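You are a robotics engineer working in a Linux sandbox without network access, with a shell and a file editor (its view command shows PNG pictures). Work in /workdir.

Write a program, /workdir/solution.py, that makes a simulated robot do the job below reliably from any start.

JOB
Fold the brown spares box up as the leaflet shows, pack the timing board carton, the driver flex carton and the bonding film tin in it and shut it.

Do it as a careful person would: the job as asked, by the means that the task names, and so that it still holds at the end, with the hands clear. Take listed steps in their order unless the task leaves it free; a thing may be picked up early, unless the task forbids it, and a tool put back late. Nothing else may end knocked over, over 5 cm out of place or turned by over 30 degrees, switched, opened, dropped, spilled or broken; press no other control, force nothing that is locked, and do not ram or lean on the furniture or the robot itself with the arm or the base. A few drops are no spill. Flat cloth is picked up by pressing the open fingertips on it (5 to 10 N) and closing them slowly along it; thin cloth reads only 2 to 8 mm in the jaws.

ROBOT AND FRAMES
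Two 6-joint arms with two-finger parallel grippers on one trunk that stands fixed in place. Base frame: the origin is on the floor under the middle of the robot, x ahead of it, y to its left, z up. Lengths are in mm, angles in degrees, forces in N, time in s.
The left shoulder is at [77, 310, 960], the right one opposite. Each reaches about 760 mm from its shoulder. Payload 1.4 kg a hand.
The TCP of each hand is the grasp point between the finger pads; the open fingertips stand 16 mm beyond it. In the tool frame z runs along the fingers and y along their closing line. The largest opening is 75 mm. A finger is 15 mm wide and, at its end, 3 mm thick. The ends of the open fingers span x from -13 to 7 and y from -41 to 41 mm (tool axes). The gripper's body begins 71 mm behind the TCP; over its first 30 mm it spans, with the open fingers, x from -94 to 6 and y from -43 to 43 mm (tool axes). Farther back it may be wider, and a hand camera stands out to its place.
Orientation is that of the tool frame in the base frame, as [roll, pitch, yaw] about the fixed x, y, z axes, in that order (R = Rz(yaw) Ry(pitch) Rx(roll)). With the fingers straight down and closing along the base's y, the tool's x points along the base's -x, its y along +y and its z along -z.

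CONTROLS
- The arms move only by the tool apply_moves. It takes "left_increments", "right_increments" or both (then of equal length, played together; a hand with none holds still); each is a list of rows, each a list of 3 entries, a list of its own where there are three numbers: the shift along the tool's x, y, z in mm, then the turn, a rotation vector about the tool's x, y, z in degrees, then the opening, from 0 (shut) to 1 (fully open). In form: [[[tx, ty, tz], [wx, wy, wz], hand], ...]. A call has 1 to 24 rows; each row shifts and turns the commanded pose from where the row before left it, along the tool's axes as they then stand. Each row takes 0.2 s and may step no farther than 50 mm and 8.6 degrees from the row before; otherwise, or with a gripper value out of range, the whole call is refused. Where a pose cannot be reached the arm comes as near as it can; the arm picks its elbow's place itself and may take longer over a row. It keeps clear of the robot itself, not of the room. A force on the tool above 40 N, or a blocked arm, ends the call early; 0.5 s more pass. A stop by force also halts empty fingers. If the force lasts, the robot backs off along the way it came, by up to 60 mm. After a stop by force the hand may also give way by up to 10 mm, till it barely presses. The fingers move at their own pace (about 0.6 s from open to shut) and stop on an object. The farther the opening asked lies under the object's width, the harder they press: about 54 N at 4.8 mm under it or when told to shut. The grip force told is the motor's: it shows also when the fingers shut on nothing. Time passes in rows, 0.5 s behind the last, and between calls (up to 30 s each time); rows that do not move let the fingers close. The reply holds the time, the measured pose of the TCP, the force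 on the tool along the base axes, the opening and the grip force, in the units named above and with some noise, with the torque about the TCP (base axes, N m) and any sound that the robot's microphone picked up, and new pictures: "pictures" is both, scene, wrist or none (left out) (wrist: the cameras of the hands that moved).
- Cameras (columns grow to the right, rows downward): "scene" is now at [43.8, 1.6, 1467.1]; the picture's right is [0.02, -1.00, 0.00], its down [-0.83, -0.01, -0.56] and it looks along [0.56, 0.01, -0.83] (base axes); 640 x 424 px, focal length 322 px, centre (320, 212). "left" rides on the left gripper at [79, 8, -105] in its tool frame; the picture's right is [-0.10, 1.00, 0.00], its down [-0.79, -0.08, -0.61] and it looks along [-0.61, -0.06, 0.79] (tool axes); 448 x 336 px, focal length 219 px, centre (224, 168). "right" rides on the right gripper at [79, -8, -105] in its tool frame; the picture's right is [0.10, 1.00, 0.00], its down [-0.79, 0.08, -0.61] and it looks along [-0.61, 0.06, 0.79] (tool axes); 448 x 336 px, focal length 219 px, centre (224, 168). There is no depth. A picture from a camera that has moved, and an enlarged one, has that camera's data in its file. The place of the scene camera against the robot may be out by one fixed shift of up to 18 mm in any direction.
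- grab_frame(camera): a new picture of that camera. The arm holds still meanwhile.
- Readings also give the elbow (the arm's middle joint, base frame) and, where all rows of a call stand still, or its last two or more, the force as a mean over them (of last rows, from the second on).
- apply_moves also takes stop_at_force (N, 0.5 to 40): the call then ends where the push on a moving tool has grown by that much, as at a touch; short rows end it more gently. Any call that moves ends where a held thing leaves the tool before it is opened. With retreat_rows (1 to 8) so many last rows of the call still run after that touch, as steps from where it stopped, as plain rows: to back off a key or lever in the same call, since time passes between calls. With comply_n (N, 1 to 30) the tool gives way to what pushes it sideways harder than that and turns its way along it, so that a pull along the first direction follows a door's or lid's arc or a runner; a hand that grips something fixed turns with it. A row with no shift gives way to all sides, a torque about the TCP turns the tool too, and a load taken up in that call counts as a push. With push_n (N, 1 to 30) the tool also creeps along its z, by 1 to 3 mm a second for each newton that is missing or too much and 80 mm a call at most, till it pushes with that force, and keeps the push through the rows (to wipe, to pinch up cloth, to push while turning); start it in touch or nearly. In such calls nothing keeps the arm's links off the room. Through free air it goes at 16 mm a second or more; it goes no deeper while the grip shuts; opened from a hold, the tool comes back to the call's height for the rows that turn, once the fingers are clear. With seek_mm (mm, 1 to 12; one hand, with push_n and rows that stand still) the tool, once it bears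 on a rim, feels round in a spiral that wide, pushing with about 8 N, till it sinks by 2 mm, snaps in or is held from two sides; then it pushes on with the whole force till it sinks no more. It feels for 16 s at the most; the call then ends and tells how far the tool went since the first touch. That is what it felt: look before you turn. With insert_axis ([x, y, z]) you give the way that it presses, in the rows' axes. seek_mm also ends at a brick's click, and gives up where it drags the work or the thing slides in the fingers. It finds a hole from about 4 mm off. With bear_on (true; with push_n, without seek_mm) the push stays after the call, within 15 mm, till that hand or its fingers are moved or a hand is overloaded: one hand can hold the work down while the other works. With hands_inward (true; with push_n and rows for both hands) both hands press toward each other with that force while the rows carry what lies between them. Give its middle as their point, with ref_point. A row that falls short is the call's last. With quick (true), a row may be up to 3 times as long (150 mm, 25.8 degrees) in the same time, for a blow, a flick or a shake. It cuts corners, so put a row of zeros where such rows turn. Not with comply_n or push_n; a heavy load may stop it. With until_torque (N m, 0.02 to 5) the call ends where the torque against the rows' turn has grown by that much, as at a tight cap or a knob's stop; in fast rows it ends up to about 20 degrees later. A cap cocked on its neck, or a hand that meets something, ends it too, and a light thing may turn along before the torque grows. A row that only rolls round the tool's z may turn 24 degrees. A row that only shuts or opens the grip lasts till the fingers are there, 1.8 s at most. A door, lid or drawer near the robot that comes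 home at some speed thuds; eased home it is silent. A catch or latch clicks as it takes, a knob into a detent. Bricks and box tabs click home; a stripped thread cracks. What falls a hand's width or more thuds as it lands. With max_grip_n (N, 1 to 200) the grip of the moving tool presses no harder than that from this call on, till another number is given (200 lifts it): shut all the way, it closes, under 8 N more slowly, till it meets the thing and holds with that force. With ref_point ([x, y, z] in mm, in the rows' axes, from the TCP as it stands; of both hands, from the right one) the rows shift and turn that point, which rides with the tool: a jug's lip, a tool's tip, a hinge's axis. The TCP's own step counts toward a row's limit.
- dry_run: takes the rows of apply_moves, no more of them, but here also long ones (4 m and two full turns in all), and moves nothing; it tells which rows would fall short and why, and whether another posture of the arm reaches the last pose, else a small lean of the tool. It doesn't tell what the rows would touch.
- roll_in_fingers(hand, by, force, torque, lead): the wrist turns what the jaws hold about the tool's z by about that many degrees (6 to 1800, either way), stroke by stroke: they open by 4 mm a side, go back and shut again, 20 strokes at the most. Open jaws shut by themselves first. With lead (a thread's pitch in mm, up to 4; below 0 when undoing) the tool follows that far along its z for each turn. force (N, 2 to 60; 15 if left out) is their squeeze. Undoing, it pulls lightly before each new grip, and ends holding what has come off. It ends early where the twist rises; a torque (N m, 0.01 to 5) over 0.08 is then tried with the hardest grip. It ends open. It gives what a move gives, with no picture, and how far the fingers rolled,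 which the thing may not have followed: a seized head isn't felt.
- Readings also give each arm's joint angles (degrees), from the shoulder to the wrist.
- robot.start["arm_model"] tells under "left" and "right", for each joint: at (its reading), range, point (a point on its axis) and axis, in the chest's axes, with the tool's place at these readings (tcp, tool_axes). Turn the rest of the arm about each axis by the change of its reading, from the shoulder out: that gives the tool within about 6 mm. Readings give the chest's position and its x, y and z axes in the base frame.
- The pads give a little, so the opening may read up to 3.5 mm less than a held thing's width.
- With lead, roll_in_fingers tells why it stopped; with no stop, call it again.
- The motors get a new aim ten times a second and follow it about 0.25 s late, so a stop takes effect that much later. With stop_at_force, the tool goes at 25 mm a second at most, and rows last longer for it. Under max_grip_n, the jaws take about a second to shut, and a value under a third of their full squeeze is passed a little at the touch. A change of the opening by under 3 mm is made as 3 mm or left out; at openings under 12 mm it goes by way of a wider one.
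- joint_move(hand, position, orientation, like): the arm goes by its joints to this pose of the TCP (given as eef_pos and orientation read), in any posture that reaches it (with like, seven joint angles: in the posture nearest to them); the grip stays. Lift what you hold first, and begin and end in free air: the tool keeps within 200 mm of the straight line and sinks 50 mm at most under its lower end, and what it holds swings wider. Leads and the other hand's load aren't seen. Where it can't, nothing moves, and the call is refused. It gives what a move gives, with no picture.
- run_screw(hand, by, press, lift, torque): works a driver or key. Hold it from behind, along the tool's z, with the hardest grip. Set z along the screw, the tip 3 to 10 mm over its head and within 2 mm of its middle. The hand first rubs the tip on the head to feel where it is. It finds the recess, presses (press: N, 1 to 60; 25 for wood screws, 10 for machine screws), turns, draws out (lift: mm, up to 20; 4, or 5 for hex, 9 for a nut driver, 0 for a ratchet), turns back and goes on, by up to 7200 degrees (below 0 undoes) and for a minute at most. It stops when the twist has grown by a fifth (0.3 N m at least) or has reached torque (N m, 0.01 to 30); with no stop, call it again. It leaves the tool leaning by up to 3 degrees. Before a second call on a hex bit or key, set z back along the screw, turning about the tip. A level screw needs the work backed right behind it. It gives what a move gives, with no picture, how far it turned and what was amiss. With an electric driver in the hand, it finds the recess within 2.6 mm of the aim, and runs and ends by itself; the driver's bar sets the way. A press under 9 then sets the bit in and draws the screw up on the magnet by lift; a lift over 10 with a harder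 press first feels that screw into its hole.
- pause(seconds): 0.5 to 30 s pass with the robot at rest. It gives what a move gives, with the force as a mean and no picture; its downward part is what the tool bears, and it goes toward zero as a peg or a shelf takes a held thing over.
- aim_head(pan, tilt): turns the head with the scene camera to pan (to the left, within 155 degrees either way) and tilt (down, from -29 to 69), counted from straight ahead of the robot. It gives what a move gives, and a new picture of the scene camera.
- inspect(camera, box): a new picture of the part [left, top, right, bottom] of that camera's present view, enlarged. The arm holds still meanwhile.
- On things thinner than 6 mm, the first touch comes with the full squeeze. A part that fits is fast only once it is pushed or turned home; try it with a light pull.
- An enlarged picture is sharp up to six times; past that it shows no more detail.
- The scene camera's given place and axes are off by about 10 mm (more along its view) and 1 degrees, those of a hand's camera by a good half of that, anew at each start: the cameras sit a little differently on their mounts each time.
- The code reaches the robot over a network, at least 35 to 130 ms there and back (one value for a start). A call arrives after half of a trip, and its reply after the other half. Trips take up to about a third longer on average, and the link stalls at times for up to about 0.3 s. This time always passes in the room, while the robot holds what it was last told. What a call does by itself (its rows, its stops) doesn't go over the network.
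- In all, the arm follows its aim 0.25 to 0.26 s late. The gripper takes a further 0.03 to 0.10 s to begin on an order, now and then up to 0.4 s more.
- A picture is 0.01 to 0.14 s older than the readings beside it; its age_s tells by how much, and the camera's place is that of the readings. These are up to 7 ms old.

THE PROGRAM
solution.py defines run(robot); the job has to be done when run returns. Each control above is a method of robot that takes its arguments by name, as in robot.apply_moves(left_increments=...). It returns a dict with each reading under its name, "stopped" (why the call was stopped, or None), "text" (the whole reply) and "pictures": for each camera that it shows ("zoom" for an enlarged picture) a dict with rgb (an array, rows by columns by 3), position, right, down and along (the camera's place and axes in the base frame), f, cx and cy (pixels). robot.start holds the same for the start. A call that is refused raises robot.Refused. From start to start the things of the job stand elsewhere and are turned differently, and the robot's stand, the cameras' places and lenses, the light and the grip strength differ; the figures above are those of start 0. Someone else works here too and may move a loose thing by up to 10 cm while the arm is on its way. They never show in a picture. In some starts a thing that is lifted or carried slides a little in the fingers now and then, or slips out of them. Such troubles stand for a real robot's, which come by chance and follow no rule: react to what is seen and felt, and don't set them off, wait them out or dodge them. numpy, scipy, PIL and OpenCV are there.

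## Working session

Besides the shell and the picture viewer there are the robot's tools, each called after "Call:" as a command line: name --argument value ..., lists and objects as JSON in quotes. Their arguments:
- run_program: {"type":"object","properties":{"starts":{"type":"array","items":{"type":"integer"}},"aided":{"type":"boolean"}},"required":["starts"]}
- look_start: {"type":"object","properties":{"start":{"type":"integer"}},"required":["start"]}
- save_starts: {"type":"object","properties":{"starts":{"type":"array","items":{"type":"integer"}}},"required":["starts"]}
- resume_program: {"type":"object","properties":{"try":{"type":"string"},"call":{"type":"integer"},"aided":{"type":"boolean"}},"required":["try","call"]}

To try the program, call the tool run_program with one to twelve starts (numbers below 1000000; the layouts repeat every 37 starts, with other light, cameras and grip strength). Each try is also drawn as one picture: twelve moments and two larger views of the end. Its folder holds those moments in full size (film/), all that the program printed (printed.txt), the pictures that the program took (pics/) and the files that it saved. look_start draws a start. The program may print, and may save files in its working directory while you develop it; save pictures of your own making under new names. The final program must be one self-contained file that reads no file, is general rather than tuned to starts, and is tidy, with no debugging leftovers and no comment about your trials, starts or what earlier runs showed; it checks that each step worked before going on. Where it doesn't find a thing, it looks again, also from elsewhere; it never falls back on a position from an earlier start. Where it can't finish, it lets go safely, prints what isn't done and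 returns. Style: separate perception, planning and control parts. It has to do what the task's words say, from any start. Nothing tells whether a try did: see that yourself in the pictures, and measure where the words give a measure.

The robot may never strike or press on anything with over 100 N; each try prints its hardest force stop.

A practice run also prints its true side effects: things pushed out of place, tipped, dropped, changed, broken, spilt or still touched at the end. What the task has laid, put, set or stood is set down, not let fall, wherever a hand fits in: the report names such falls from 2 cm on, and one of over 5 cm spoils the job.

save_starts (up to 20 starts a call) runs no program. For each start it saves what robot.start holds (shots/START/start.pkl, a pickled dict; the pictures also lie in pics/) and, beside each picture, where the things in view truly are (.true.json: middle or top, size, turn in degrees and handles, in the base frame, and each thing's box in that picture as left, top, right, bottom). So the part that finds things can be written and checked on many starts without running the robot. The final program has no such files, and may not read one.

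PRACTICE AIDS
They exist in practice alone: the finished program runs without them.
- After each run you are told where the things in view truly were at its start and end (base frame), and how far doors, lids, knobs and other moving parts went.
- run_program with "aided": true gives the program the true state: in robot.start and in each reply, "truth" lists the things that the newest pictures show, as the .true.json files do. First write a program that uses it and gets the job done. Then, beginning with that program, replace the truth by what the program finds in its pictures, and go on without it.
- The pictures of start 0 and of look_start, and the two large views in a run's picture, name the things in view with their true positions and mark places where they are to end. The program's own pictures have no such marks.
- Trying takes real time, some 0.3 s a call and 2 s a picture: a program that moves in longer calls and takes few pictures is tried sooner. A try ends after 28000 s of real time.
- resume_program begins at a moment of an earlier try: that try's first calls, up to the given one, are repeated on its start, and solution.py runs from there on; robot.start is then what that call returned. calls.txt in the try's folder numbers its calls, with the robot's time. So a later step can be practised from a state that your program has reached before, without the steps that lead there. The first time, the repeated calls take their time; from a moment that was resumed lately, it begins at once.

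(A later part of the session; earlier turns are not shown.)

Call:
run_program --starts '[2,7,15,17,4,5]' --aided true

```text
start 2: the program ran to its end; ended at 7 s after 10 calls; force stops 0; side effects: none; picture: runs/065_start2/film.png
truly, at the start (base frame, mm): brown spares box middle [317.0, 114.0, 741.0], turned -81.0 degrees; timing board carton middle [360.0, 317.0, 749.0], turned -86.0 degrees; brown spares box inside top [319.0, 115.0, 743.0], turned -81.0 degrees; driver flex carton middle [253.0, -154.0, 749.0], turned -65.0 degrees; bonding film tin middle [406.0, -155.0, 749.0], turned -72.0 degrees; brown spares box left side middle [299.0, 222.0, 741.0], turned to 0.0 degrees (shut 90.0, open 0.0); brown spares box left back ear middle [389.0, 237.0, 741.0], turned to 0.0 degrees (shut 90.0, open 0.0); brown spares box left front ear middle [206.0, 206.0, 741.0], turned to -0.0 degrees (shut 90.0, open 0.0); brown spares box right front ear middle [242.0, -9.0, 741.0], turned to -0.0 degrees (shut 90.0, open 0.0); brown spares box back wall middle [407.0, 129.0, 741.0], turned to -0.0 degrees (shut 90.0, open 0.0); brown spares box right side middle [335.0, 7.0, 741.0], turned to 0.0 degrees (shut 90.0, open 0.0); brown spares box left lid wing middle [479.0, 242.0, 741.0], turned to 0.0 degrees (shut 90.0, open 0.0); brown spares box front wall middle [226.0, 99.0, 741.0], turned to -0.0 degrees (shut 90.0, open 0.0); brown spares box wall top middle [201.0, 95.0, 741.0], turned to -0.0 degrees (shut 90.0, open 0.0); brown spares box lid middle [493.0, 144.0, 741.0], turned to 0.0 degrees (shut 90.0, open 0.0); brown spares box inner wall middle [176.0, 91.0, 741.0], turned to 0.0 degrees (shut 90.0, open 0.0)
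truly, at the end (base frame, mm): brown spares box middle [317.0, 114.0, 741.0], turned -81.0 degrees; timing board carton middle [360.0, 317.0, 749.0], turned -86.0 degrees; brown spares box inside top [319.0, 115.0, 743.0], turned -81.0 degrees; driver flex carton middle [253.0, -154.0, 749.0], turned -65.0 degrees; bonding film tin middle [406.0, -155.0, 749.0], turned -72.0 degrees; brown spares box left side middle [299.0, 222.0, 741.0], turned to 0.0 degrees (shut 90.0, open 0.0); brown spares box left back ear middle [389.0, 237.0, 741.0], turned to 0.0 degrees (shut 90.0, open 0.0); brown spares box left front ear middle [206.0, 206.0, 741.0], turned to -0.0 degrees (shut 90.0, open 0.0); brown spares box left lid wing middle [479.0, 242.0, 741.0], turned to 0.0 degrees (shut 90.0, open 0.0); brown spares box front wall middle [226.0, 99.0, 741.0], turned to -0.0 degrees (shut 90.0, open 0.0); brown spares box back wall middle [407.0, 129.0, 741.0], turned to -0.0 degrees (shut 90.0, open 0.0); brown spares box wall top middle [201.0, 95.0, 741.0], turned to -0.0 degrees (shut 90.0, open 0.0); brown spares box inner wall middle [176.0, 91.0, 741.0], turned to 0.0 degrees (shut 90.0, open 0.0); brown spares box lid middle [493.0, 144.0, 741.0], turned to 0.0 degrees (shut 90.0, open 0.0)
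truly, parts that move: brown spares box left side turns from 90 (shut) to 0 (open) degrees: 0 at the start, 0 to 0 on the way, 0 at the end; brown spares box left back ear turns from 90 (shut) to 0 (open) degrees: 0 at the start, 0 to 0 on the way, 0 at the end; brown spares box left front ear turns from 90 (shut) to 0 (open) degrees: -0 at the start, -0 to -0 on the way, -0 at the end; brown spares box right front ear turns from 90 (shut) to 0 (open) degrees: -0 at the start, -0 to -0 on the way, -0 at the end; brown spares box back wall turns from 90 (shut) to 0 (open) degrees: -0 at the start, -0 to -0 on the way, -0 at the end; brown spares box right side turns from 90 (shut) to 0 (open) degrees: 0 at the start, 0 to 0 on the way, 0 at the end; brown spares box left lid wing turns from 90 (shut) to 0 (open) degrees: 0 at the start, 0 to 0 on the way, 0 at the end; brown spares box front wall turns from 90 (shut) to 0 (open) degrees: -0 at the start, -0 to -0 on the way, -0 at the end
[21.7 -1.5  3.8] edge 136 leaf [1064.3  844.3  644.3 1076.3 1076.3] [-128.  384.]
[array([ 0.8, -0.2]), array([ 1.2, -0.4]), array([ 1. , -0.1])]

start 7: the program ran to its end; ended at 6 s after 10 calls; force stops 0; side effects: none; picture: runs/065_start7/film.png
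truly, at the start (base frame, mm): brown spares box middle [457.0, 12.0, 741.0], turned 97.0 degrees; timing board carton middle [408.0, 247.0, 749.0], turned -86.0 degrees; brown spares box inside top [456.0, 12.0, 743.0], turned 97.0 degrees; driver flex carton middle [314.0, -265.0, 749.0], turned -67.0 degrees; bonding film tin middle [462.0, -260.0, 749.0], turned -99.0 degrees; brown spares box right back ear middle [353.0, 109.0, 741.0], turned to 0.0 degrees (shut 90.0, open 0.0); brown spares box right lid wing middle [265.0, 88.0, 741.0], turned to 0.0 degrees (shut 90.0, open 0.0); brown spares box back wall middle [366.0, 1.0, 741.0], turned to -0.0 degrees (shut 90.0, open 0.0); brown spares box lid middle [280.0, -10.0, 741.0], turned to 0.0 degrees (shut 90.0, open 0.0); brown spares box right side middle [444.0, 120.0, 741.0], turned to 0.0 degrees (shut 90.0, open 0.0); brown spares box left lid wing middle [290.0, -108.0, 741.0], turned to 0.0 degrees (shut 90.0, open 0.0); brown spares box lid flap middle [199.0, -20.0, 741.0], turned to 0.0 degrees (shut 90.0, open 0.0); brown spares box left back ear middle [380.0, -107.0, 741.0], turned to 0.0 degrees (shut 90.0, open 0.0); brown spares box right front ear middle [537.0, 132.0, 741.0], turned to -0.0 degrees (shut 90.0, open 0.0); brown spares box left side middle [471.0, -96.0, 741.0], turned to 0.0 degrees (shut 90.0, open 0.0); brown spares box front wall middle [548.0, 23.0, 741.0], turned to -0.0 degrees (shut 90.0, open 0.0)
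truly, at the end (base frame, mm): brown spares box middle [457.0, 12.0, 741.0], turned 97.0 degrees; timing board carton middle [408.0, 247.0, 749.0], turned -86.0 degrees; brown spares box inside top [456.0, 12.0, 743.0], turned 97.0 degrees; driver flex carton middle [314.0, -265.0, 749.0], turned -67.0 degrees; bonding film tin middle [462.0, -260.0, 749.0], turned -99.0 degrees; brown spares box left lid wing middle [290.0, -108.0, 741.0], turned to 0.0 degrees (shut 90.0, open 0.0); brown spares box right back ear middle [353.0, 109.0, 741.0], turned to 0.0 degrees (shut 90.0, open 0.0); brown spares box left back ear middle [380.0, -107.0, 741.0], turned to 0.0 degrees (shut 90.0, open 0.0); brown spares box right lid wing middle [265.0, 88.0, 741.0], turned to 0.0 degrees (shut 90.0, open 0.0); brown spares box right side middle [444.0, 120.0, 741.0], turned to 0.0 degrees (shut 90.0, open 0.0)
truly, parts that move: brown spares box right back ear turns from 90 (shut) to 0 (open) degrees: 0 at the start, 0 to 0 on the way, 0 at the end; brown spares box right lid wing turns from 90 (shut) to 0 (open) degrees: 0 at the start, 0 to 0 on the way, 0 at the end; brown spares box back wall turns from 90 (shut) to 0 (open) degrees: -0 at the start, -0 to -0 on the way, -0 at the end; brown spares box lid turns from 90 (shut) to 0 (open) degrees: 0 at the start, 0 to 0 on the way, 0 at the end; brown spares box right side turns from 90 (shut) to 0 (open) degrees: 0 at the start, 0 to 0 on the way, 0 at the end; brown spares box left lid wing turns from 90 (shut) to 0 (open) degrees: 0 at the start, 0 to 0 on the way, 0 at the end; brown spares box lid flap turns from 90 (shut) to 0 (open) degrees: 0 at the start, 0 to 0 on the way, 0 at the end; brown spares box left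 back ear turns from 90 (shut) to 0 (open) degrees: 0 at the start, 0 to 0 on the way, 0 at the end
[ -8.6 -18.4   2.6] edge 167 leaf [ 850.6  702.6  678.6 1106.6 1106.6] [-368.  184.]
[array([ 1.5, -0.3]), array([-2.,  0.]), array([-1.6, -0.5])]

start 15: the program ran to its end; ended at 6 s after 10 calls; force stops 0; side effects: none; picture: runs/065_start15/film.png
truly, at the start (base frame, mm): brown spares box middle [364.0, 15.0, 741.0], turned -115.0 degrees; timing board carton middle [358.0, 327.0, 749.0], turned 93.0 degrees; brown spares box inside top [365.0, 15.0, 743.0], turned -115.0 degrees; driver flex carton middle [248.0, -142.0, 749.0], turned -71.0 degrees; bonding film tin middle [378.0, -175.0, 749.0], turned -90.0 degrees; brown spares box left front ear middle [324.0, 154.0, 741.0], turned to -0.0 degrees (shut 90.0, open 0.0); brown spares box left side middle [410.0, 114.0, 741.0], turned to 0.0 degrees (shut 90.0, open 0.0); brown spares box front wall middle [280.0, 54.0, 741.0], turned to -0.0 degrees (shut 90.0, open 0.0); brown spares box wall top middle [257.0, 65.0, 741.0], turned to -0.0 degrees (shut 90.0, open 0.0); brown spares box inner wall middle [234.0, 76.0, 741.0], turned to 0.0 degrees (shut 90.0, open 0.0); brown spares box left back ear middle [492.0, 76.0, 741.0], turned to 0.0 degrees (shut 90.0, open 0.0); brown spares box right side middle [318.0, -84.0, 741.0], turned to 0.0 degrees (shut 90.0, open 0.0); brown spares box right front ear middle [232.0, -44.0, 741.0], turned to -0.0 degrees (shut 90.0, open 0.0); brown spares box right back ear middle [400.0, -122.0, 741.0], turned to 0.0 degrees (shut 90.0, open 0.0); brown spares box back wall middle [447.0, -23.0, 741.0], turned to -0.0 degrees (shut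 90.0, open 0.0); brown spares box left lid wing middle [569.0, 29.0, 741.0], turned to 0.0 degrees (shut 90.0, open 0.0)
truly, at the end (base frame, mm): brown spares box middle [364.0, 15.0, 741.0], turned -115.0 degrees; timing board carton middle [358.0, 327.0, 749.0], turned 93.0 degrees; brown spares box inside top [365.0, 15.0, 743.0], turned -115.0 degrees; driver flex carton middle [248.0, -142.0, 749.0], turned -71.0 degrees; bonding film tin middle [378.0, -175.0, 749.0], turned -90.0 degrees; brown spares box left front ear middle [324.0, 154.0, 741.0], turned to -0.0 degrees (shut 90.0, open 0.0); brown spares box right back ear middle [400.0, -122.0, 741.0], turned to 0.0 degrees (shut 90.0, open 0.0); brown spares box right side middle [318.0, -84.0, 741.0], turned to 0.0 degrees (shut 90.0, open 0.0); brown spares box right lid wing middle [486.0, -150.0, 741.0], turned to 0.0 degrees (shut 90.0, open 0.0); brown spares box left side middle [410.0, 114.0, 741.0], turned to 0.0 degrees (shut 90.0, open 0.0); brown spares box inner wall middle [234.0, 76.0, 741.0], turned to 0.0 degrees (shut 90.0, open 0.0); brown spares box wall top middle [257.0, 65.0, 741.0], turned to -0.0 degrees (shut 90.0, open 0.0)
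truly, parts that move: brown spares box left front ear turns from 90 (shut) to 0 (open) degrees: -0 at the start, -0 to -0 on the way, -0 at the end; brown spares box left side turns from 90 (shut) to 0 (open) degrees: 0 at the start, 0 to 0 on the way, 0 at the end; brown spares box front wall turns from 90 (shut) to 0 (open) degrees: -0 at the start, -0 to -0 on the way, -0 at the end; brown spares box wall top turns from 90 (shut) to 0 (open) degrees: -0 at the start, -0 to -0 on the way, -0 at the end; brown spares box inner wall turns from 90 (shut) to 0 (open) degrees: 0 at the start, 0 to 0 on the way, 0 at the end; brown spares box left back ear turns from 90 (shut) to 0 (open) degrees: 0 at the start, 0 to 0 on the way, 0 at the end; brown spares box right side turns from 90 (shut) to 0 (open) degrees: 0 at the start, 0 to 0 on the way, 0 at the end; brown spares box right front ear turns from 90 (shut) to 0 (open) degrees: -0 at the start, -0 to -0 on the way, -0 at the end
[-13.2  13.    2.8] edge 171 leaf [ 715.2  791.2  663.2 1111.2 1111.2] [-252.  344.]
[array([-4.6, -0.8]), array([ 4.7, -3.2]), array([ 5.2, -0.3])]

start 17: the program ran to its end; ended at 7 s after 10 calls; force stops 0; side effects: none; picture: runs/065_start17/film.png
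truly, at the start (base frame, mm): brown spares box middle [458.0, 55.0, 741.0], turned 93.0 degrees; timing board carton middle [395.0, 266.0, 749.0], turned -86.0 degrees; brown spares box inside top [456.0, 55.0, 743.0], turned 93.0 degrees; driver flex carton middle [290.0, -258.0, 749.0], turned -98.0 degrees; bonding film tin middle [463.0, -266.0, 749.0], turned -96.0 degrees; brown spares box left lid wing middle [282.0, -53.0, 741.0], turned to 0.0 degrees (shut 90.0, open 0.0); brown spares box left back ear middle [373.0, -58.0, 741.0], turned to 0.0 degrees (shut 90.0, open 0.0); brown spares box lid middle [280.0, 46.0, 741.0], turned to 0.0 degrees (shut 90.0, open 0.0); brown spares box lid flap middle [198.0, 41.0, 741.0], turned to 0.0 degrees (shut 90.0, open 0.0); brown spares box right lid wing middle [271.0, 144.0, 741.0], turned to 0.0 degrees (shut 90.0, open 0.0); brown spares box left side middle [464.0, -54.0, 741.0], turned to 0.0 degrees (shut 90.0, open 0.0); brown spares box back wall middle [366.0, 50.0, 741.0], turned to -0.0 degrees (shut 90.0, open 0.0); brown spares box right back ear middle [361.0, 159.0, 741.0], turned to 0.0 degrees (shut 90.0, open 0.0); brown spares box right side middle [452.0, 164.0, 741.0], turned to 0.0 degrees (shut 90.0, open 0.0); brown spares box left front ear middle [558.0, -48.0, 741.0], turned to -0.0 degrees (shut 90.0, open 0.0); brown spares box front wall middle [549.0, 60.0, 741.0], turned to -0.0 degrees (shut 90.0, open 0.0)
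truly, at the end (base frame, mm): brown spares box middle [458.0, 55.0, 741.0], turned 93.0 degrees; timing board carton middle [395.0, 266.0, 749.0], turned -86.0 degrees; brown spares box inside top [456.0, 55.0, 743.0], turned 93.0 degrees; driver flex carton middle [290.0, -258.0, 749.0], turned -98.0 degrees; bonding film tin middle [463.0, -266.0, 749.0], turned -96.0 degrees; brown spares box right lid wing middle [271.0, 144.0, 741.0], turned to 0.0 degrees (shut 90.0, open 0.0); brown spares box right back ear middle [361.0, 159.0, 741.0], turned to 0.0 degrees (shut 90.0, open 0.0); brown spares box right side middle [452.0, 164.0, 741.0], turned to 0.0 degrees (shut 90.0, open 0.0); brown spares box left lid wing middle [282.0, -53.0, 741.0], turned to 0.0 degrees (shut 90.0, open 0.0)
truly, parts that move: brown spares box left lid wing turns from 90 (shut) to 0 (open) degrees: 0 at the start, 0 to 0 on the way, 0 at the end; brown spares box left back ear turns from 90 (shut) to 0 (open) degrees: 0 at the start, 0 to 0 on the way, 0 at the end; brown spares box lid turns from 90 (shut) to 0 (open) degrees: 0 at the start, 0 to 0 on the way, 0 at the end; brown spares box lid flap turns from 90 (shut) to 0 (open) degrees: 0 at the start, 0 to 0 on the way, 0 at the end; brown spares box right lid wing turns from 90 (shut) to 0 (open) degrees: 0 at the start, 0 to 0 on the way, 0 at the end; brown spares box left side turns from 90 (shut) to 0 (open) degrees: 0 at the start, 0 to 0 on the way, 0 at the end; brown spares box back wall turns from 90 (shut) to 0 (open) degrees: -0 at the start, -0 to -0 on the way, -0 at the end; brown spares box right back ear turns from 90 (shut) to 0 (open) degrees: 0 at the start, 0 to 0 on the way, 0 at the end
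[ 3.1 -4.9 20.7] edge 155 leaf [ 870.9  706.9  702.9 1094.9 1094.9] [-228.  344.]
[array([-0.1, -0.6]), array([ 2. , -1.1]), array([1.4, 0.2])]

start 4: the program ran to its end; ended at 6 s after 10 calls; force stops 0; side effects: none; picture: runs/065_start4/film.png
truly, at the start (base frame, mm): brown spares box middle [348.0, 131.0, 741.0], turned -126.0 degrees; timing board carton middle [395.0, 363.0, 749.0], turned -85.0 degrees; brown spares box inside top [350.0, 130.0, 743.0], turned -126.0 degrees; driver flex carton middle [351.0, -154.0, 749.0], turned -127.0 degrees; bonding film tin middle [448.0, -160.0, 749.0], turned -64.0 degrees; brown spares box front wall middle [274.0, 186.0, 741.0], turned to -0.0 degrees (shut 90.0, open 0.0); brown spares box wall top middle [253.0, 201.0, 741.0], turned to -0.0 degrees (shut 90.0, open 0.0); brown spares box inner wall middle [233.0, 216.0, 741.0], turned to 0.0 degrees (shut 90.0, open 0.0); brown spares box right front ear middle [208.0, 99.0, 741.0], turned to -0.0 degrees (shut 90.0, open 0.0); brown spares box right side middle [284.0, 43.0, 741.0], turned to 0.0 degrees (shut 90.0, open 0.0); brown spares box left front ear middle [337.0, 275.0, 741.0], turned to -0.0 degrees (shut 90.0, open 0.0); brown spares box left side middle [413.0, 219.0, 741.0], turned to 0.0 degrees (shut 90.0, open 0.0); brown spares box back wall middle [422.0, 77.0, 741.0], turned to -0.0 degrees (shut 90.0, open 0.0); brown spares box right back ear middle [357.0, -11.0, 741.0], turned to 0.0 degrees (shut 90.0, open 0.0); brown spares box left back ear middle [486.0, 165.0, 741.0], turned to 0.0 degrees (shut 90.0, open 0.0); brown spares box lid middle [492.0, 26.0, 741.0], turned to 0.0 degrees (shut 90.0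, open 0.0)
truly, at the end (base frame, mm): brown spares box middle [348.0, 131.0, 741.0], turned -126.0 degrees; timing board carton middle [395.0, 363.0, 749.0], turned -85.0 degrees; brown spares box inside top [350.0, 130.0, 743.0], turned -126.0 degrees; driver flex carton middle [351.0, -154.0, 749.0], turned -127.0 degrees; bonding film tin middle [448.0, -160.0, 749.0], turned -64.0 degrees; brown spares box left front ear middle [337.0, 275.0, 741.0], turned to -0.0 degrees (shut 90.0, open 0.0); brown spares box inner wall middle [233.0, 216.0, 741.0], turned to 0.0 degrees (shut 90.0, open 0.0); brown spares box wall top middle [253.0, 201.0, 741.0], turned to -0.0 degrees (shut 90.0, open 0.0); brown spares box front wall middle [274.0, 186.0, 741.0], turned to -0.0 degrees (shut 90.0, open 0.0); brown spares box left side middle [413.0, 219.0, 741.0], turned to 0.0 degrees (shut 90.0, open 0.0); brown spares box right front ear middle [208.0, 99.0, 741.0], turned to -0.0 degrees (shut 90.0, open 0.0); brown spares box left back ear middle [486.0, 165.0, 741.0], turned to 0.0 degrees (shut 90.0, open 0.0)
truly, parts that move: brown spares box front wall turns from 90 (shut) to 0 (open) degrees: -0 at the start, -0 to -0 on the way, -0 at the end; brown spares box wall top turns from 90 (shut) to 0 (open) degrees: -0 at the start, -0 to -0 on the way, -0 at the end; brown spares box inner wall turns from 90 (shut) to 0 (open) degrees: 0 at the start, 0 to 0 on the way, 0 at the end; brown spares box right front ear turns from 90 (shut) to 0 (open) degrees: -0 at the start, -0 to -0 on the way, -0 at the end; brown spares box right side turns from 90 (shut) to 0 (open) degrees: 0 at the start, 0 to 0 on the way, 0 at the end; brown spares box left front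 ear turns from 90 (shut) to 0 (open) degrees: -0 at the start, -0 to -0 on the way, -0 at the end; brown spares box left side turns from 90 (shut) to 0 (open) degrees: 0 at the start, 0 to 0 on the way, 0 at the end; brown spares box back wall turns from 90 (shut) to 0 (open) degrees: -0 at the start, -0 to -0 on the way, -0 at the end
[-8.6 26.4 15.2] edge 167 leaf [1086.6  690.6  822.6 1106.6 1106.6] [-192.  384.]
[array([-0.3, -0.4]), array([1. , 0.7]), array([1.7, 1. ])]

start 5: the program ran to its end; ended at 7 s after 10 calls; force stops 0; side effects: none; picture: runs/065_start5/film.png
truly, at the start (base frame, mm): brown spares box middle [351.0, 27.0, 741.0], turned -99.0 degrees; timing board carton middle [399.0, 249.0, 749.0], turned -89.0 degrees; brown spares box inside top [352.0, 27.0, 743.0], turned -99.0 degrees; driver flex carton middle [311.0, -301.0, 749.0], turned -111.0 degrees; bonding film tin middle [433.0, -314.0, 749.0], turned -80.0 degrees; brown spares box front wall middle [260.0, 43.0, 741.0], turned to -0.0 degrees (shut 90.0, open 0.0); brown spares box wall top middle [235.0, 47.0, 741.0], turned to -0.0 degrees (shut 90.0, open 0.0); brown spares box inner wall middle [210.0, 51.0, 741.0], turned to -0.0 degrees (shut 90.0, open 0.0); brown spares box right front ear middle [240.0, -65.0, 741.0], turned to -0.0 degrees (shut 90.0, open 0.0); brown spares box left front ear middle [276.0, 150.0, 741.0], turned to -0.0 degrees (shut 90.0, open 0.0); brown spares box right side middle [333.0, -80.0, 741.0], turned to 0.0 degrees (shut 90.0, open 0.0); brown spares box left side middle [369.0, 135.0, 741.0], turned to 0.0 degrees (shut 90.0, open 0.0); brown spares box back wall middle [441.0, 12.0, 741.0], turned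 to -0.0 degrees (shut 90.0, open 0.0); brown spares box right back ear middle [423.0, -95.0, 741.0], turned to 0.0 degrees (shut 90.0, open 0.0); brown spares box left back ear middle [459.0, 120.0, 741.0], turned to 0.0 degrees (shut 90.0, open 0.0); brown spares box lid middle [527.0, -2.0, 741.0], turned to -0.0 degrees (shut 90.0, open 0.0)
truly, at the end (base frame, mm): brown spares box middle [351.0, 27.0, 741.0], turned -99.0 degrees; timing board carton middle [399.0, 249.0, 749.0], turned -89.0 degrees; brown spares box inside top [352.0, 27.0, 743.0], turned -99.0 degrees; driver flex carton middle [311.0, -301.0, 749.0], turned -111.0 degrees; bonding film tin middle [433.0, -314.0, 749.0], turned -80.0 degrees; brown spares box left front ear middle [276.0, 150.0, 741.0], turned to -0.0 degrees (shut 90.0, open 0.0); brown spares box left side middle [369.0, 135.0, 741.0], turned to 0.0 degrees (shut 90.0, open 0.0); brown spares box right side middle [333.0, -80.0, 741.0], turned to 0.0 degrees (shut 90.0, open 0.0); brown spares box right front ear middle [240.0, -65.0, 741.0], turned to -0.0 degrees (shut 90.0, open 0.0); brown spares box right back ear middle [423.0, -95.0, 741.0], turned to 0.0 degrees (shut 90.0, open 0.0); brown spares box left back ear middle [459.0, 120.0, 741.0], turned to 0.0 degrees (shut 90.0, open 0.0)
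truly, parts that move: brown spares box front wall turns from 90 (shut) to 0 (open) degrees: -0 at the start, -0 to -0 on the way, -0 at the end; brown spares box wall top turns from 90 (shut) to 0 (open) degrees: -0 at the start, -0 to -0 on the way, -0 at the end; brown spares box inner wall turns from 90 (shut) to 0 (open) degrees: -0 at the start, -0 to -0 on the way, -0 at the end; brown spares box right front ear turns from 90 (shut) to 0 (open) degrees: -0 at the start, -0 to -0 on the way, -0 at the end; brown spares box left front ear turns from 90 (shut) to 0 (open) degrees: -0 at the start, -0 to -0 on the way, -0 at the end; brown spares box right side turns from 90 (shut) to 0 (open) degrees: 0 at the start, 0 to 0 on the way, 0 at the end; brown spares box left side turns from 90 (shut) to 0 (open) degrees: 0 at the start, 0 to 0 on the way, 0 at the end; brown spares box back wall turns from 90 (shut) to 0 (open) degrees: -0 at the start, -0 to -0 on the way, -0 at the end
[-21.9  -4.7  -3.3] edge 180 leaf [ 743.9  719.9  691.9 1119.9 1119.9] [-304.  264.]
[array([ 5.1, -1.3]), array([-4.4,  0.9]), array([-4.6, -2. ])]
```

```bash
cd /workdir && ls && wc -l src2/*.py dev2/*.py && cat use.sh && cat src2/see.py
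```

```text
dev
dev2
mont.py
old
pics
runs
shots
solution.py
src
src2
start0
tmp
use.sh
    95 src2/bench.py
   152 src2/blank.py
   380 src2/ctl.py
   113 src2/geo.py
   700 src2/job.py
   397 src2/plan.py
   247 src2/see.py
    74 dev2/fake.py
    78 dev2/h.py
    14 dev2/t1.py
    18 dev2/t2.py
    12 dev2/t3.py
     5 dev2/t4.py
  2285 total
#!/bin/bash
# use.sh 'python statements with robot in scope'
cat > /workdir/solution.py <<EOT
import sys
sys.path.insert(0,'/workdir/dev2'); sys.dont_write_bytecode=True
import h
from h import *
def run(robot):
    $1
EOT
from blank import *

# =============================================================================
# Perception
# =============================================================================

CARD_HUE = -54


def log_colours(rgb):
    """Each pixel's log red/green and log blue/green."""
    logs = np.log(cv2.GaussianBlur(np.float32(rgb), (0, 0), 0.8) + 8)
    return logs[..., ::2] - logs[..., 1:2]


def colour_cast(picture):
    """The colour that grey has for this camera."""
    rgb = np.asarray(picture['rgb'])
    return np.median(log_colours(rgb)[rgb[..., 1] > np.percentile(rgb[..., 1], 30)], axis=0)


def sample(image, pixels, outside=np.nan):
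    return ndimage.map_coordinates(image, [pixels[..., 1], pixels[..., 0]], order=1, cval=outside)


class View:
    """A picture with its camera."""

    def __init__(self, picture, cast=0.0):
        self.rgb = np.asarray(picture['rgb'])
        self.focal = picture['f']
        self.centre = np.array([picture['cx'], picture['cy']]) - 0.5
        self.pose = frame(orthonormal(picture['right'], picture['down'], picture['along']), picture['position'])
        self.colours = log_colours(self.rgb) - cast
        self.brown = cv2.GaussianBlur(np.float32(self.rgb[..., 0]) - self.rgb[..., 2], (0, 0), 0.7)
        self.card = np.float32(self.tint(CARD_HUE, 0.8) > 0.15)
        self.hidden = np.zeros_like(self.card)

    def hide(self, solids, margin):
        """Marks what these convex solids, given by their corners, may cover."""
        mask = filled(self.card.shape, [self.project(corners) for corners in solids])
        self.hidden = cv2.dilate(mask, np.ones((2 * margin + 1,) * 2))

    def tint(self, hue, strictness=1.2):
        """How strongly each pixel has this hue."""
        along, across = self.colours @ direction(hue), self.colours @ direction(hue + 90)
        return np.float32(along - strictness * np.abs(across))

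    def project(self, points, camera=None):
        seen = apply(inverse(self.pose if camera is None else camera), points)
        return self.centre + self.focal * seen[..., :2] / np.maximum(seen[..., 2:], 1)

    def plan(self, image, xs, ys, height, outside=0.0):
        """The image as seen from straight above, on a level plane."""
        x, y = np.meshgrid(xs, ys, indexing='ij')
        pixels = np.float32(self.project(np.stack([x, y, np.full_like(x, height)], -1)))
        return cv2.remap(image, pixels[..., 0], pixels[..., 1], cv2.INTER_LINEAR, borderValue=outside)

    def behind(self, points, height):
        """The places of a level plane that these points hide."""
        eye = self.pose[:3, 3]
        return eye + (points - eye) * (height - eye[2]) / (points[:, 2:] - eye[2])

    def silhouette(self, box, folds):
        return filled(self.rgb.shape[:2], [self.project(corners) for corners in panel_corners(box, folds)])


def filled(shape, point_sets):
    """A mask with the convex hulls of the point sets, given as columns and rows."""
    mask = np.zeros(shape, np.uint8)
    for points in point_sets:
        cv2.fillConvexPoly(mask, cv2.convexHull(np.int32(np.round(points * 16))), 1, shift=4)
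    return np.float32(mask)


def search_box(view, guess, folds, turns):
    """The box's pose, turned from the guess by one of these angles, that covers the most of the card's colour."""
    cell, reach, height = 5.0, 380.0, guess[2, 3]
    xs, ys = np.arange(-200, 1100, cell), np.arange(-900, 900, cell)
    card = view.plan((view.card - 0.3) * (1 - view.hidden), xs, ys, height)
    size = int(2 * reach / cell) + 1
    best = (-np.inf, None)
    for turn in turns:
        pose = guess @ frame(rot(Z, turn))
        shadows = [view.behind(corners, height) - pose[:3, 3] for corners in panel_corners(pose, folds)]
        shape = filled((size, size), [(shadow[:, 1::-1] + reach) / cell for shadow in shadows])
        cover = cv2.matchTemplate(card, shape, cv2.TM_CCORR)
        row, column = np.unravel_index(cover.argmax(), cover.shape)
        if cover.max() > best[0]:
            best = (cover.max(), frame(pose[:3, :3], [xs[row] + reach, ys[column] + reach, height]))
    return best[1]


def search_folds(view, box, folds, free):
    """The angles of the free creases with which the box covers the most of the card's colour."""
    gain = (view.card - 0.5) * (1 - view.hidden)
    degree = 0.3 * (view.focal / length(box[:3, 3] - view.pose[:3, 3])) ** 2

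    def merit(trial):
        return (view.silhouette(box, trial) * gain).sum() - degree * sum(abs(trial[name] - folds[name]) for name in free)

    best = folds
    if 'back' in free and 'lid' in free:
        best = max([best] + [{**best, 'back': back, 'lid': lid} for back, lid in product(range(0, 91, 10), repeat=2)],
                   key=merit)
    for name in free:
        angles = np.arange(best[name] % 6 - 18, 125 if name == 'flap' else 102, 6)
        best = max(({**best, name: angle} for angle in angles), key=merit)
    return best


def across(pixels, further):
    """Unit vectors square to the ways from some pixels to others."""
    ways = further - pixels
    return np.c_[ways[:, 1], -ways[:, 0]] / (np.linalg.norm(ways, axis=1)[:, None] + 1e-9)


def card_ends(view, pixels, normals, reach):
    """Where the card ends in the picture, within reach of each pixel along its normal; and which ends were found."""
    offsets = np.arange(-reach - 1, reach + 1.01, 0.5)
    profiles = sample(view.brown, pixels[:, None] + offsets[None, :, None] * normals[:, None])
    drops = np.nan_to_num(profiles[:, :-4] - profiles[:, 4:])
    peak = np.clip(drops.argmax(1), 1, drops.shape[1] - 2)
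    before, at, after = (drops[np.arange(len(peak)), peak + k] for k in (-1, 0, 1))
    fine = np.clip(0.5 * (before - after) / np.minimum(before - 2 * at + after, -1e-6), -1, 1)
    ends = pixels + (offsets[peak + 2] + 0.5 * fine)[:, None] * normals
    found = np.isfinite(profiles).all(1) & (at > 8) & (at >= before) & (at >= after)
    return ends, found & (sample(view.hidden, ends, 1) < 0.1)


def fit_ends(pixels_for, ends, normals, damping, reach):
    """The change that brings a model's pixels onto the card's ends, its information matrix, and how many then fit."""
    def misses(change):
        return ((pixels_for(change) - ends) * normals).sum(1)

    change = np.zeros(len(damping))
    for turn in range(8):
        miss = misses(change)
        if turn % 4 == 0:
            slopes = np.array([(misses(change + step) - miss) / 1e-3 for step in np.eye(len(change)) * 1e-3]).T
        weights = 1 / (1 + (miss / max(0.3, 0.5 * reach * 0.7 ** turn)) ** 2) ** 2
        information = slopes.T @ (slopes * weights[:, None]) + np.diag(damping) * (0.001 if reach < 7 else 0.03)
        change -= np.linalg.solve(information, slopes.T @ (weights * miss))
    return change, information, np.abs(misses(change))


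def locate_camera(view, box, reaches=(30, 20, 12, 8, 5, 3, 2, 2)):
    """The true pose of the camera from the flat blank in its picture, its covariance, and how many points fit."""
    camera = inverse(box) @ view.pose
    for reach in reaches:
        pixels = view.project(RIM, camera)
        normals = across(pixels, view.project(RIM + RIM_TANGENTS, camera))
        normals *= np.sign((normals * (view.project(RIM + RIM_NORMALS, camera) - pixels)).sum(1))[:, None]
        ends, found = card_ends(view, pixels, normals, reach)
        found &= ~(RIM_SLITS & (reach > 3))
        if found.sum() < 15:
            return view.pose, None, 0
        twist, information, misses = fit_ends(lambda change: view.project(RIM[found], camera @ nudge(change)),
                                              ends[found], normals[found], [1, 1, 1, 9, 9, 9], reach)
        camera = camera @ nudge(twist)
    return box @ camera, np.linalg.inv(information), int((misses < 1).sum())


def fit_box(view, box, folds, free, reaches):
    """The box's pose and the free creases' angles that fit its outline to the picture; and the share that fits."""
    def changed(change):
        return box @ level(*change[:2], 0, change[2]), {**folds, **{
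            name: folds[name] + angle for name, angle in zip(free, change[3:])}}

    for reach in reaches:
        mask = view.silhouette(box, folds)
        pixels = view.project(panel_edges(box, folds))
        normals = across(pixels, view.project(panel_edges(box, folds, 1.0)))
        normals *= np.where(sample(mask, pixels + 4 * normals, 1) < 0.5, 1, -1)[:, None]
        outer = (sample(mask, pixels + 1.4 * normals, 1) < 0.5) & (sample(mask, pixels + 6 * normals, 1) < 0.5)
        outer &= sample(view.hidden, pixels, 1) < 0.1
        ends, found = card_ends(view, pixels, normals, reach)
        found &= outer
        if found.sum() < 15:
            return box, folds, 0.0
        change, _, misses = fit_ends(lambda change: view.project(panel_edges(*changed(change))[found]),
                                     ends[found], normals[found], [1, 1, 4] + [300] * len(free), reach)
        box, folds = changed(change)
    return box, folds, float((misses < 1.5).sum() / outer.sum())


def locate_box(view, box, folds, free):
    """As fit_box, from a rough pose and with no good guess of the free creases' angles."""
    box, folds, _ = fit_box(view, box, search_folds(view, box, folds, free), (), (16, 12, 8, 5))
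    return fit_box(view, box, search_folds(view, box, folds, free), free, (8, 5, 3, 2, 2))


def item_candidates(view, item, table, count=3):
    """The places on the table where the picture has the most of the item's colour."""
    xs, ys = np.arange(170.0, 720, 4), np.arange(-560.0, 560, 4)
    tint = np.maximum(view.plan(view.tint(item.hue), xs, ys, table + Item.HEIGHT / 2), 0) ** 2
    blobs = ndimage.gaussian_filter(tint, 4) - ndimage.gaussian_filter(tint, 12)
    rows, columns = np.nonzero(blobs == ndimage.maximum_filter(blobs, 21))
    order = np.argsort(-blobs[rows, columns])[:count]
    return [np.array([xs[rows[k]], ys[columns[k]], table]) for k in order]


def locate_item(view, item, near):
    """The pose of the item, if the picture shows it near this place and at its height."""
    around = filled(view.card.shape, [view.project(near + item.points * [1, 1, 0] * (1 + 45 / item.size.min()) @ turn)
                                      for turn in (rot(Z, yaw) for yaw in range(0, 180, 20))])
    labels, count = ndimage.label(ndimage.binary_opening((view.tint(item.hue) > 0.22) & (around > 0)))
    if count == 0:
        return None
    sizes = np.bincount(labels.ravel())[1:]
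    rows, columns = np.nonzero(np.r_[False, sizes > 0.1 * sizes.max()][labels])
    ways = direction(np.arange(0, 360, 7.5))
    extents = (np.c_[columns, rows] @ ways).max(0)
    scale = view.focal / length(near - view.pose[:3, 3])

    def misses(place):
        pixels = view.project(apply(level(*place[:2], near[2], place[2]), item.points))
        return ((pixels @ ways).max(0) - extents) / scale - place[3]

    fits = [least_squares(misses, [*near[:2], yaw, 0], loss='soft_l1', max_nfev=30)
            for yaw in ([0] if item.round else [0, 45, 90, 135])]
    fit = min(fits, key=lambda each: each.cost)
    misfit = np.sqrt(np.mean((fit.fun + fit.x[3]) ** 2))
    return level(*fit.x[:2], near[2], fit.x[2]) if misfit < 8 else None


class Room:
    """The free part of the table: between its near edge and the foot of the leaflet."""

    def __init__(self, view, table):
        xs, ys = np.arange(150.0, 1100, 4), np.arange(-400.0, 400, 4)
        light = view.plan(np.log(np.float32(view.rgb[..., 1]) + 8), xs, ys, table)
        card = view.plan(view.card, xs, ys, table) > 0.3
        seen = view.plan(view.hidden, xs, ys, table, 1) < 0.1
        middle = (xs > 350) & (xs < 600)
        light -= np.median(light[middle][~card[middle]])
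        gap = (np.median(light, axis=1) < -0.6) & (xs < 350)
        self.edge = xs[gap].max(initial=xs[0]) + 8
        paper = ndimage.binary_opening((light > 0.3) & ~card & seen & (xs > 560)[:, None])
        labels, _ = ndimage.label(ndimage.binary_closing(paper, iterations=3))
        sheet = labels == 1 + np.bincount(labels.ravel(), minlength=2)[1:].argmax()
        self.leaflet = np.array([[xs[column.argmax()], y] for column, y in zip(sheet.T, ys) if column.any()]
                                + [[xs[-1], 0]])

    def short_of_leaflet(self, points):
        """How far each of these points lies in front of the leaflet."""
        return np.interp(points[..., 1], self.leaflet[:, 1], self.leaflet[:, 0]) - points[..., 0]
```

```bash
cd /workdir && cat src2/geo.py src2/blank.py
```

```text
from contextlib import suppress
from functools import partial
from itertools import product

import cv2
import numpy as np
from scipy import ndimage
from scipy.optimize import least_squares
from scipy.spatial.transform import Rotation

# =============================================================================
# Geometry. Poses are 4 x 4 matrices; lengths in mm, angles in degrees.
# =============================================================================

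X, Y, Z = np.eye(3)


class Trouble(Exception):
    """A step of the job cannot be finished."""


def sin(degrees):
    return np.sin(np.radians(degrees))


def cos(degrees):
    return np.cos(np.radians(degrees))


def direction(degrees):
    return np.array([cos(degrees), sin(degrees)])


def length(vector):
    return float(np.linalg.norm(vector))


def wrap(degrees, period=360.0):
    """The same angle between minus and plus half a period."""
    return (degrees + period / 2) % period - period / 2


def rot(axis, degrees):
    x, y, z = np.asarray(axis) / length(axis)
    cross = np.array([[0, -z, y], [z, 0, -x], [-y, x, 0]])
    return np.eye(3) + sin(degrees) * cross + (1 - cos(degrees)) * cross @ cross


def rotvec(rotation):
    return Rotation.from_matrix(rotation).as_rotvec(degrees=True)


def frame(rotation=np.eye(3), origin=(0, 0, 0)):
    pose = np.eye(4)
    pose[:3, :3], pose[:3, 3] = rotation, origin
    return pose


def level(x, y, z, yaw):
    return frame(rot(Z, yaw), [x, y, z])


def shift(offset):
    return frame(origin=offset)


def turn_about(point, axis, degrees):
    rotation = rot(axis, degrees)
    return frame(rotation, point - rotation @ point)


def nudge(twist):
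    """The pose for a shift followed by a rotation vector."""
    return frame(Rotation.from_rotvec(twist[3:], degrees=True).as_matrix(), twist[:3])


def twist_of(pose):
    return np.r_[pose[:3, 3], rotvec(pose[:3, :3])]


def inverse(pose):
    return frame(pose[:3, :3].T, -pose[:3, :3].T @ pose[:3, 3])


def apply(pose, points):
    return np.asarray(points, float) @ pose[:3, :3].T + pose[:3, 3]


def yaw_of(pose):
    return float(np.degrees(np.arctan2(pose[1, 0], pose[0, 0])))


def apart(first, last):
    """How far two level poses lie apart, and by how much they are turned against each other."""
    return length(last[:2, 3] - first[:2, 3]), abs(wrap(yaw_of(last) - yaw_of(first)))


def between(first, last, part):
    return first @ nudge(twist_of(inverse(first) @ last) * part)


def steps_between(first, last, stride, turn):
    """How many steps of at most this stride and turn lead from one pose to another."""
    twist = twist_of(inverse(first) @ last)
    return int(np.ceil(max(length(twist[:3]) / stride, length(twist[3:]) / turn, 1)))


def cuboid(xs, ys, zs):
    return np.array(list(product(xs, ys, zs)), float)


def orthonormal(*columns):
    return Rotation.from_matrix(np.column_stack(columns)).as_matrix()
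from geo import *

# =============================================================================
# The box. Its frame lies on the table under the middle of its base: x to the
# right, y towards the lid, z up. A crease reads 0 when flat and 90 when folded.
# =============================================================================

CARD = 2.7
LEFT, RIGHT = SIDES = (-1, 1)
BLANK_MIDDLE = np.array([0, 56.0, 0])


def mirrored(outline):
    return [(-x, y) for x, y in outline[::-1]]


def symmetric(half):
    return half + mirrored(half)


class Panel:
    """A flat part of the blank and the crease that joins it to its parent."""

    def __init__(self, parent, crease, axis, outline):
        self.parent = parent
        self.crease = np.array([*crease, CARD / 2])
        self.axis = np.array(axis, float)
        self.outline = np.array(outline, float)


def die_cut():
    """The panels by name, parents first, with their outlines counter-clockwise."""
    panels = {
        'base': Panel(None, (0, 0), X, symmetric([(86.5, -69), (86.5, 69)])),
        'front': Panel('base', (0, -69), -X, symmetric([(88, -114.2), (88, -74), (86.8, -69)])),
        'top': Panel('front', (0, -114.2), -X, symmetric([(83.5, -120.9), (83.9, -114.2)])),
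        'inner': Panel('top', (0, -120.9), -X, symmetric(
            [(29.9, -162.7), (31.8, -165.7), (63.3, -165.7), (65.1, -162.7), (81, -162.7), (83.5, -120.9)])),
        'back': Panel('base', (0, 69), X, symmetric([(86.5, 69), (86.5, 113.8)])),
        'lid': Panel('back', (0, 113.8), X, symmetric([(82.9, 113.8), (82.9, 241.8)])),
        'flap': Panel('lid', (0, 241.8), X, symmetric([(77.1, 241.8), (65.7, 278.8)])),
    }
    for side, place in ((RIGHT, list), (LEFT, mirrored)):
        panels['side', side] = Panel('base', (86.5 * side, 0), -side * Y, place(
            [(86.5, -65.8), (131.7, -65.8), (131.7, 65.8), (86.5, 65.8)]))
        panels['front ear', side] = Panel(('side', side), (0, -65.8), -X, place(
            [(89.9, -65.8), (89.9, -123.6), (119.8, -123.6), (129.7, -103.4), (129.7, -65.8)]))
        panels['back ear', side] = Panel(('side', side), (0, 65.8), X, place(
            [(89.9, 65.8), (129.7, 65.8), (129.7, 98.5), (120.1, 117.8), (89.9, 117.8)]))
        panels['wing', side] = Panel('lid', (82 * side, 0), -side * Y, place(
            [(82, 120.4), (89.3, 121.8), (97.9, 128.3), (107.8, 140.5), (119.3, 160.8), (119.3, 220.8), (82, 236)]))
    return panels


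PANELS = die_cut()
SLOTS = [np.array(place([(29.4, -64), (29.4, -59.8), (66.1, -59.8), (66.1, -64)])) for place in (list, mirrored)]


def panel_poses(folds):
    """For each panel, the pose that takes it from the flat blank to where these crease angles put it."""
    poses = {'base': np.eye(4)}
    for name, panel in PANELS.items():
        if panel.parent:
            poses[name] = poses[panel.parent] @ turn_about(panel.crease, panel.axis, folds[name])
    return poses


def on_card(point):
    def within(outline):
        return cv2.pointPolygonTest(np.float32(outline), (float(point[0]), float(point[1])), True) > -0.01
    return any(within(panel.outline) for panel in PANELS.values()) and not any(map(within, SLOTS))


def edge_points(outline):
    """Points 5 mm apart along an outline, and its direction at each."""
    samples = []
    for first, last in zip(outline, np.roll(outline, -1, 0)):
        span = length(last - first)
        along = np.r_[last - first, 0] / span
        count = int(span / 5) if span > 8 else 0
        samples += [(np.r_[first, 0] + along * (2.5 + (span - 5) * (k + 0.5) / count), along) for k in range(count)]
    return np.array(samples).transpose(1, 0, 2)


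def flat_rim():
    """Points along the cut edges of the flat blank, their directions, and the ways that lead off the card."""
    outlines = [panel.outline for panel in PANELS.values()] + SLOTS
    points, tangents = np.hstack([edge_points(outline) for outline in outlines])
    normals = np.cross(tangents, Z)
    cut = [not on_card(point) for point in points + 1.2 * normals]
    return points[cut] + Z * CARD, tangents[cut], normals[cut]


RIM, RIM_TANGENTS, RIM_NORMALS = flat_rim()
RIM_SLITS = np.array([on_card(point) for point in RIM + 6 * RIM_NORMALS])
EDGES = {name: edge_points(panel.outline) for name, panel in PANELS.items()}
CORNERS = {name: np.array([[*corner, z] for z in (0, CARD) for corner in panel.outline])
           for name, panel in PANELS.items()}


def panel_corners(box, folds):
    return [apply(box @ pose, CORNERS[name]) for name, pose in panel_poses(folds).items()]


def panel_edges(box, folds, along=0.0):
    """Points along all edges of all panels, on both faces; each moved on by so much along its edge."""
    return np.vstack([apply(box @ pose, EDGES[name][0] + along * EDGES[name][1] + Z * face)
                      for name, pose in panel_poses(folds).items() for face in (0, CARD)])


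def with_walls(side, front_ear, back_ear):
    """Crease angles that are the same on the left and on the right."""
    return {(name, each): angle for each in SIDES
            for name, angle in (('side', side), ('front ear', front_ear), ('back ear', back_ear))}


FLAT = {name: 0.0 for name in PANELS}
TRAY = {**FLAT, **with_walls(90, 90, 87), 'front': 90, 'top': 90, 'inner': 90}
SHUT = {**TRAY, 'back': 90, 'lid': 90, 'flap': 90, ('wing', LEFT): 90, ('wing', RIGHT): 90}


class Item:
    """A thing to be packed. Its frame lies under its middle, with x along its length."""

    HEIGHT = 18.0

    def __init__(self, name, hue, size, berth, symmetry):
        self.name = name
        self.hue = hue              # direction of its colour in the plane of log red/green and log blue/green
        self.size = np.array(size)
        self.berth = berth          # its place in the box, lengthwise along y
        self.symmetry = symmetry    # a turn after which it grips and packs as before
        self.round = symmetry < 90
        if self.round:
            outline = direction(np.arange(0, 360, 10)).T * self.size / 2
        else:
            corners = np.array([[1, 1], [-1, 1], [-1, -1], [1, -1]]) * self.size / 2
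            outline = np.vstack([corners, edge_points(corners)[0, :, :2]])
        self.points = np.array([[*point, z] for z in (0, self.HEIGHT) for point in outline])
        self.radius = float(np.linalg.norm(outline, axis=1).max())

    def turns(self):
        """The turns about its upright axis that leave it as it was."""
        return [level(0, 0, 0, yaw) for yaw in range(0, 360, self.symmetry)]

    def berths(self, box):
        return [box @ level(*self.berth, CARD, 90) @ turn for turn in self.turns()]


ITEMS = [Item('timing board carton', 21, (92, 46), (-44, 2), 180),
         Item('driver flex carton', 125, (50, 46), (36, 29), 90),
         Item('bonding film tin', -134, (46, 46), (36, -26), 30)]
```

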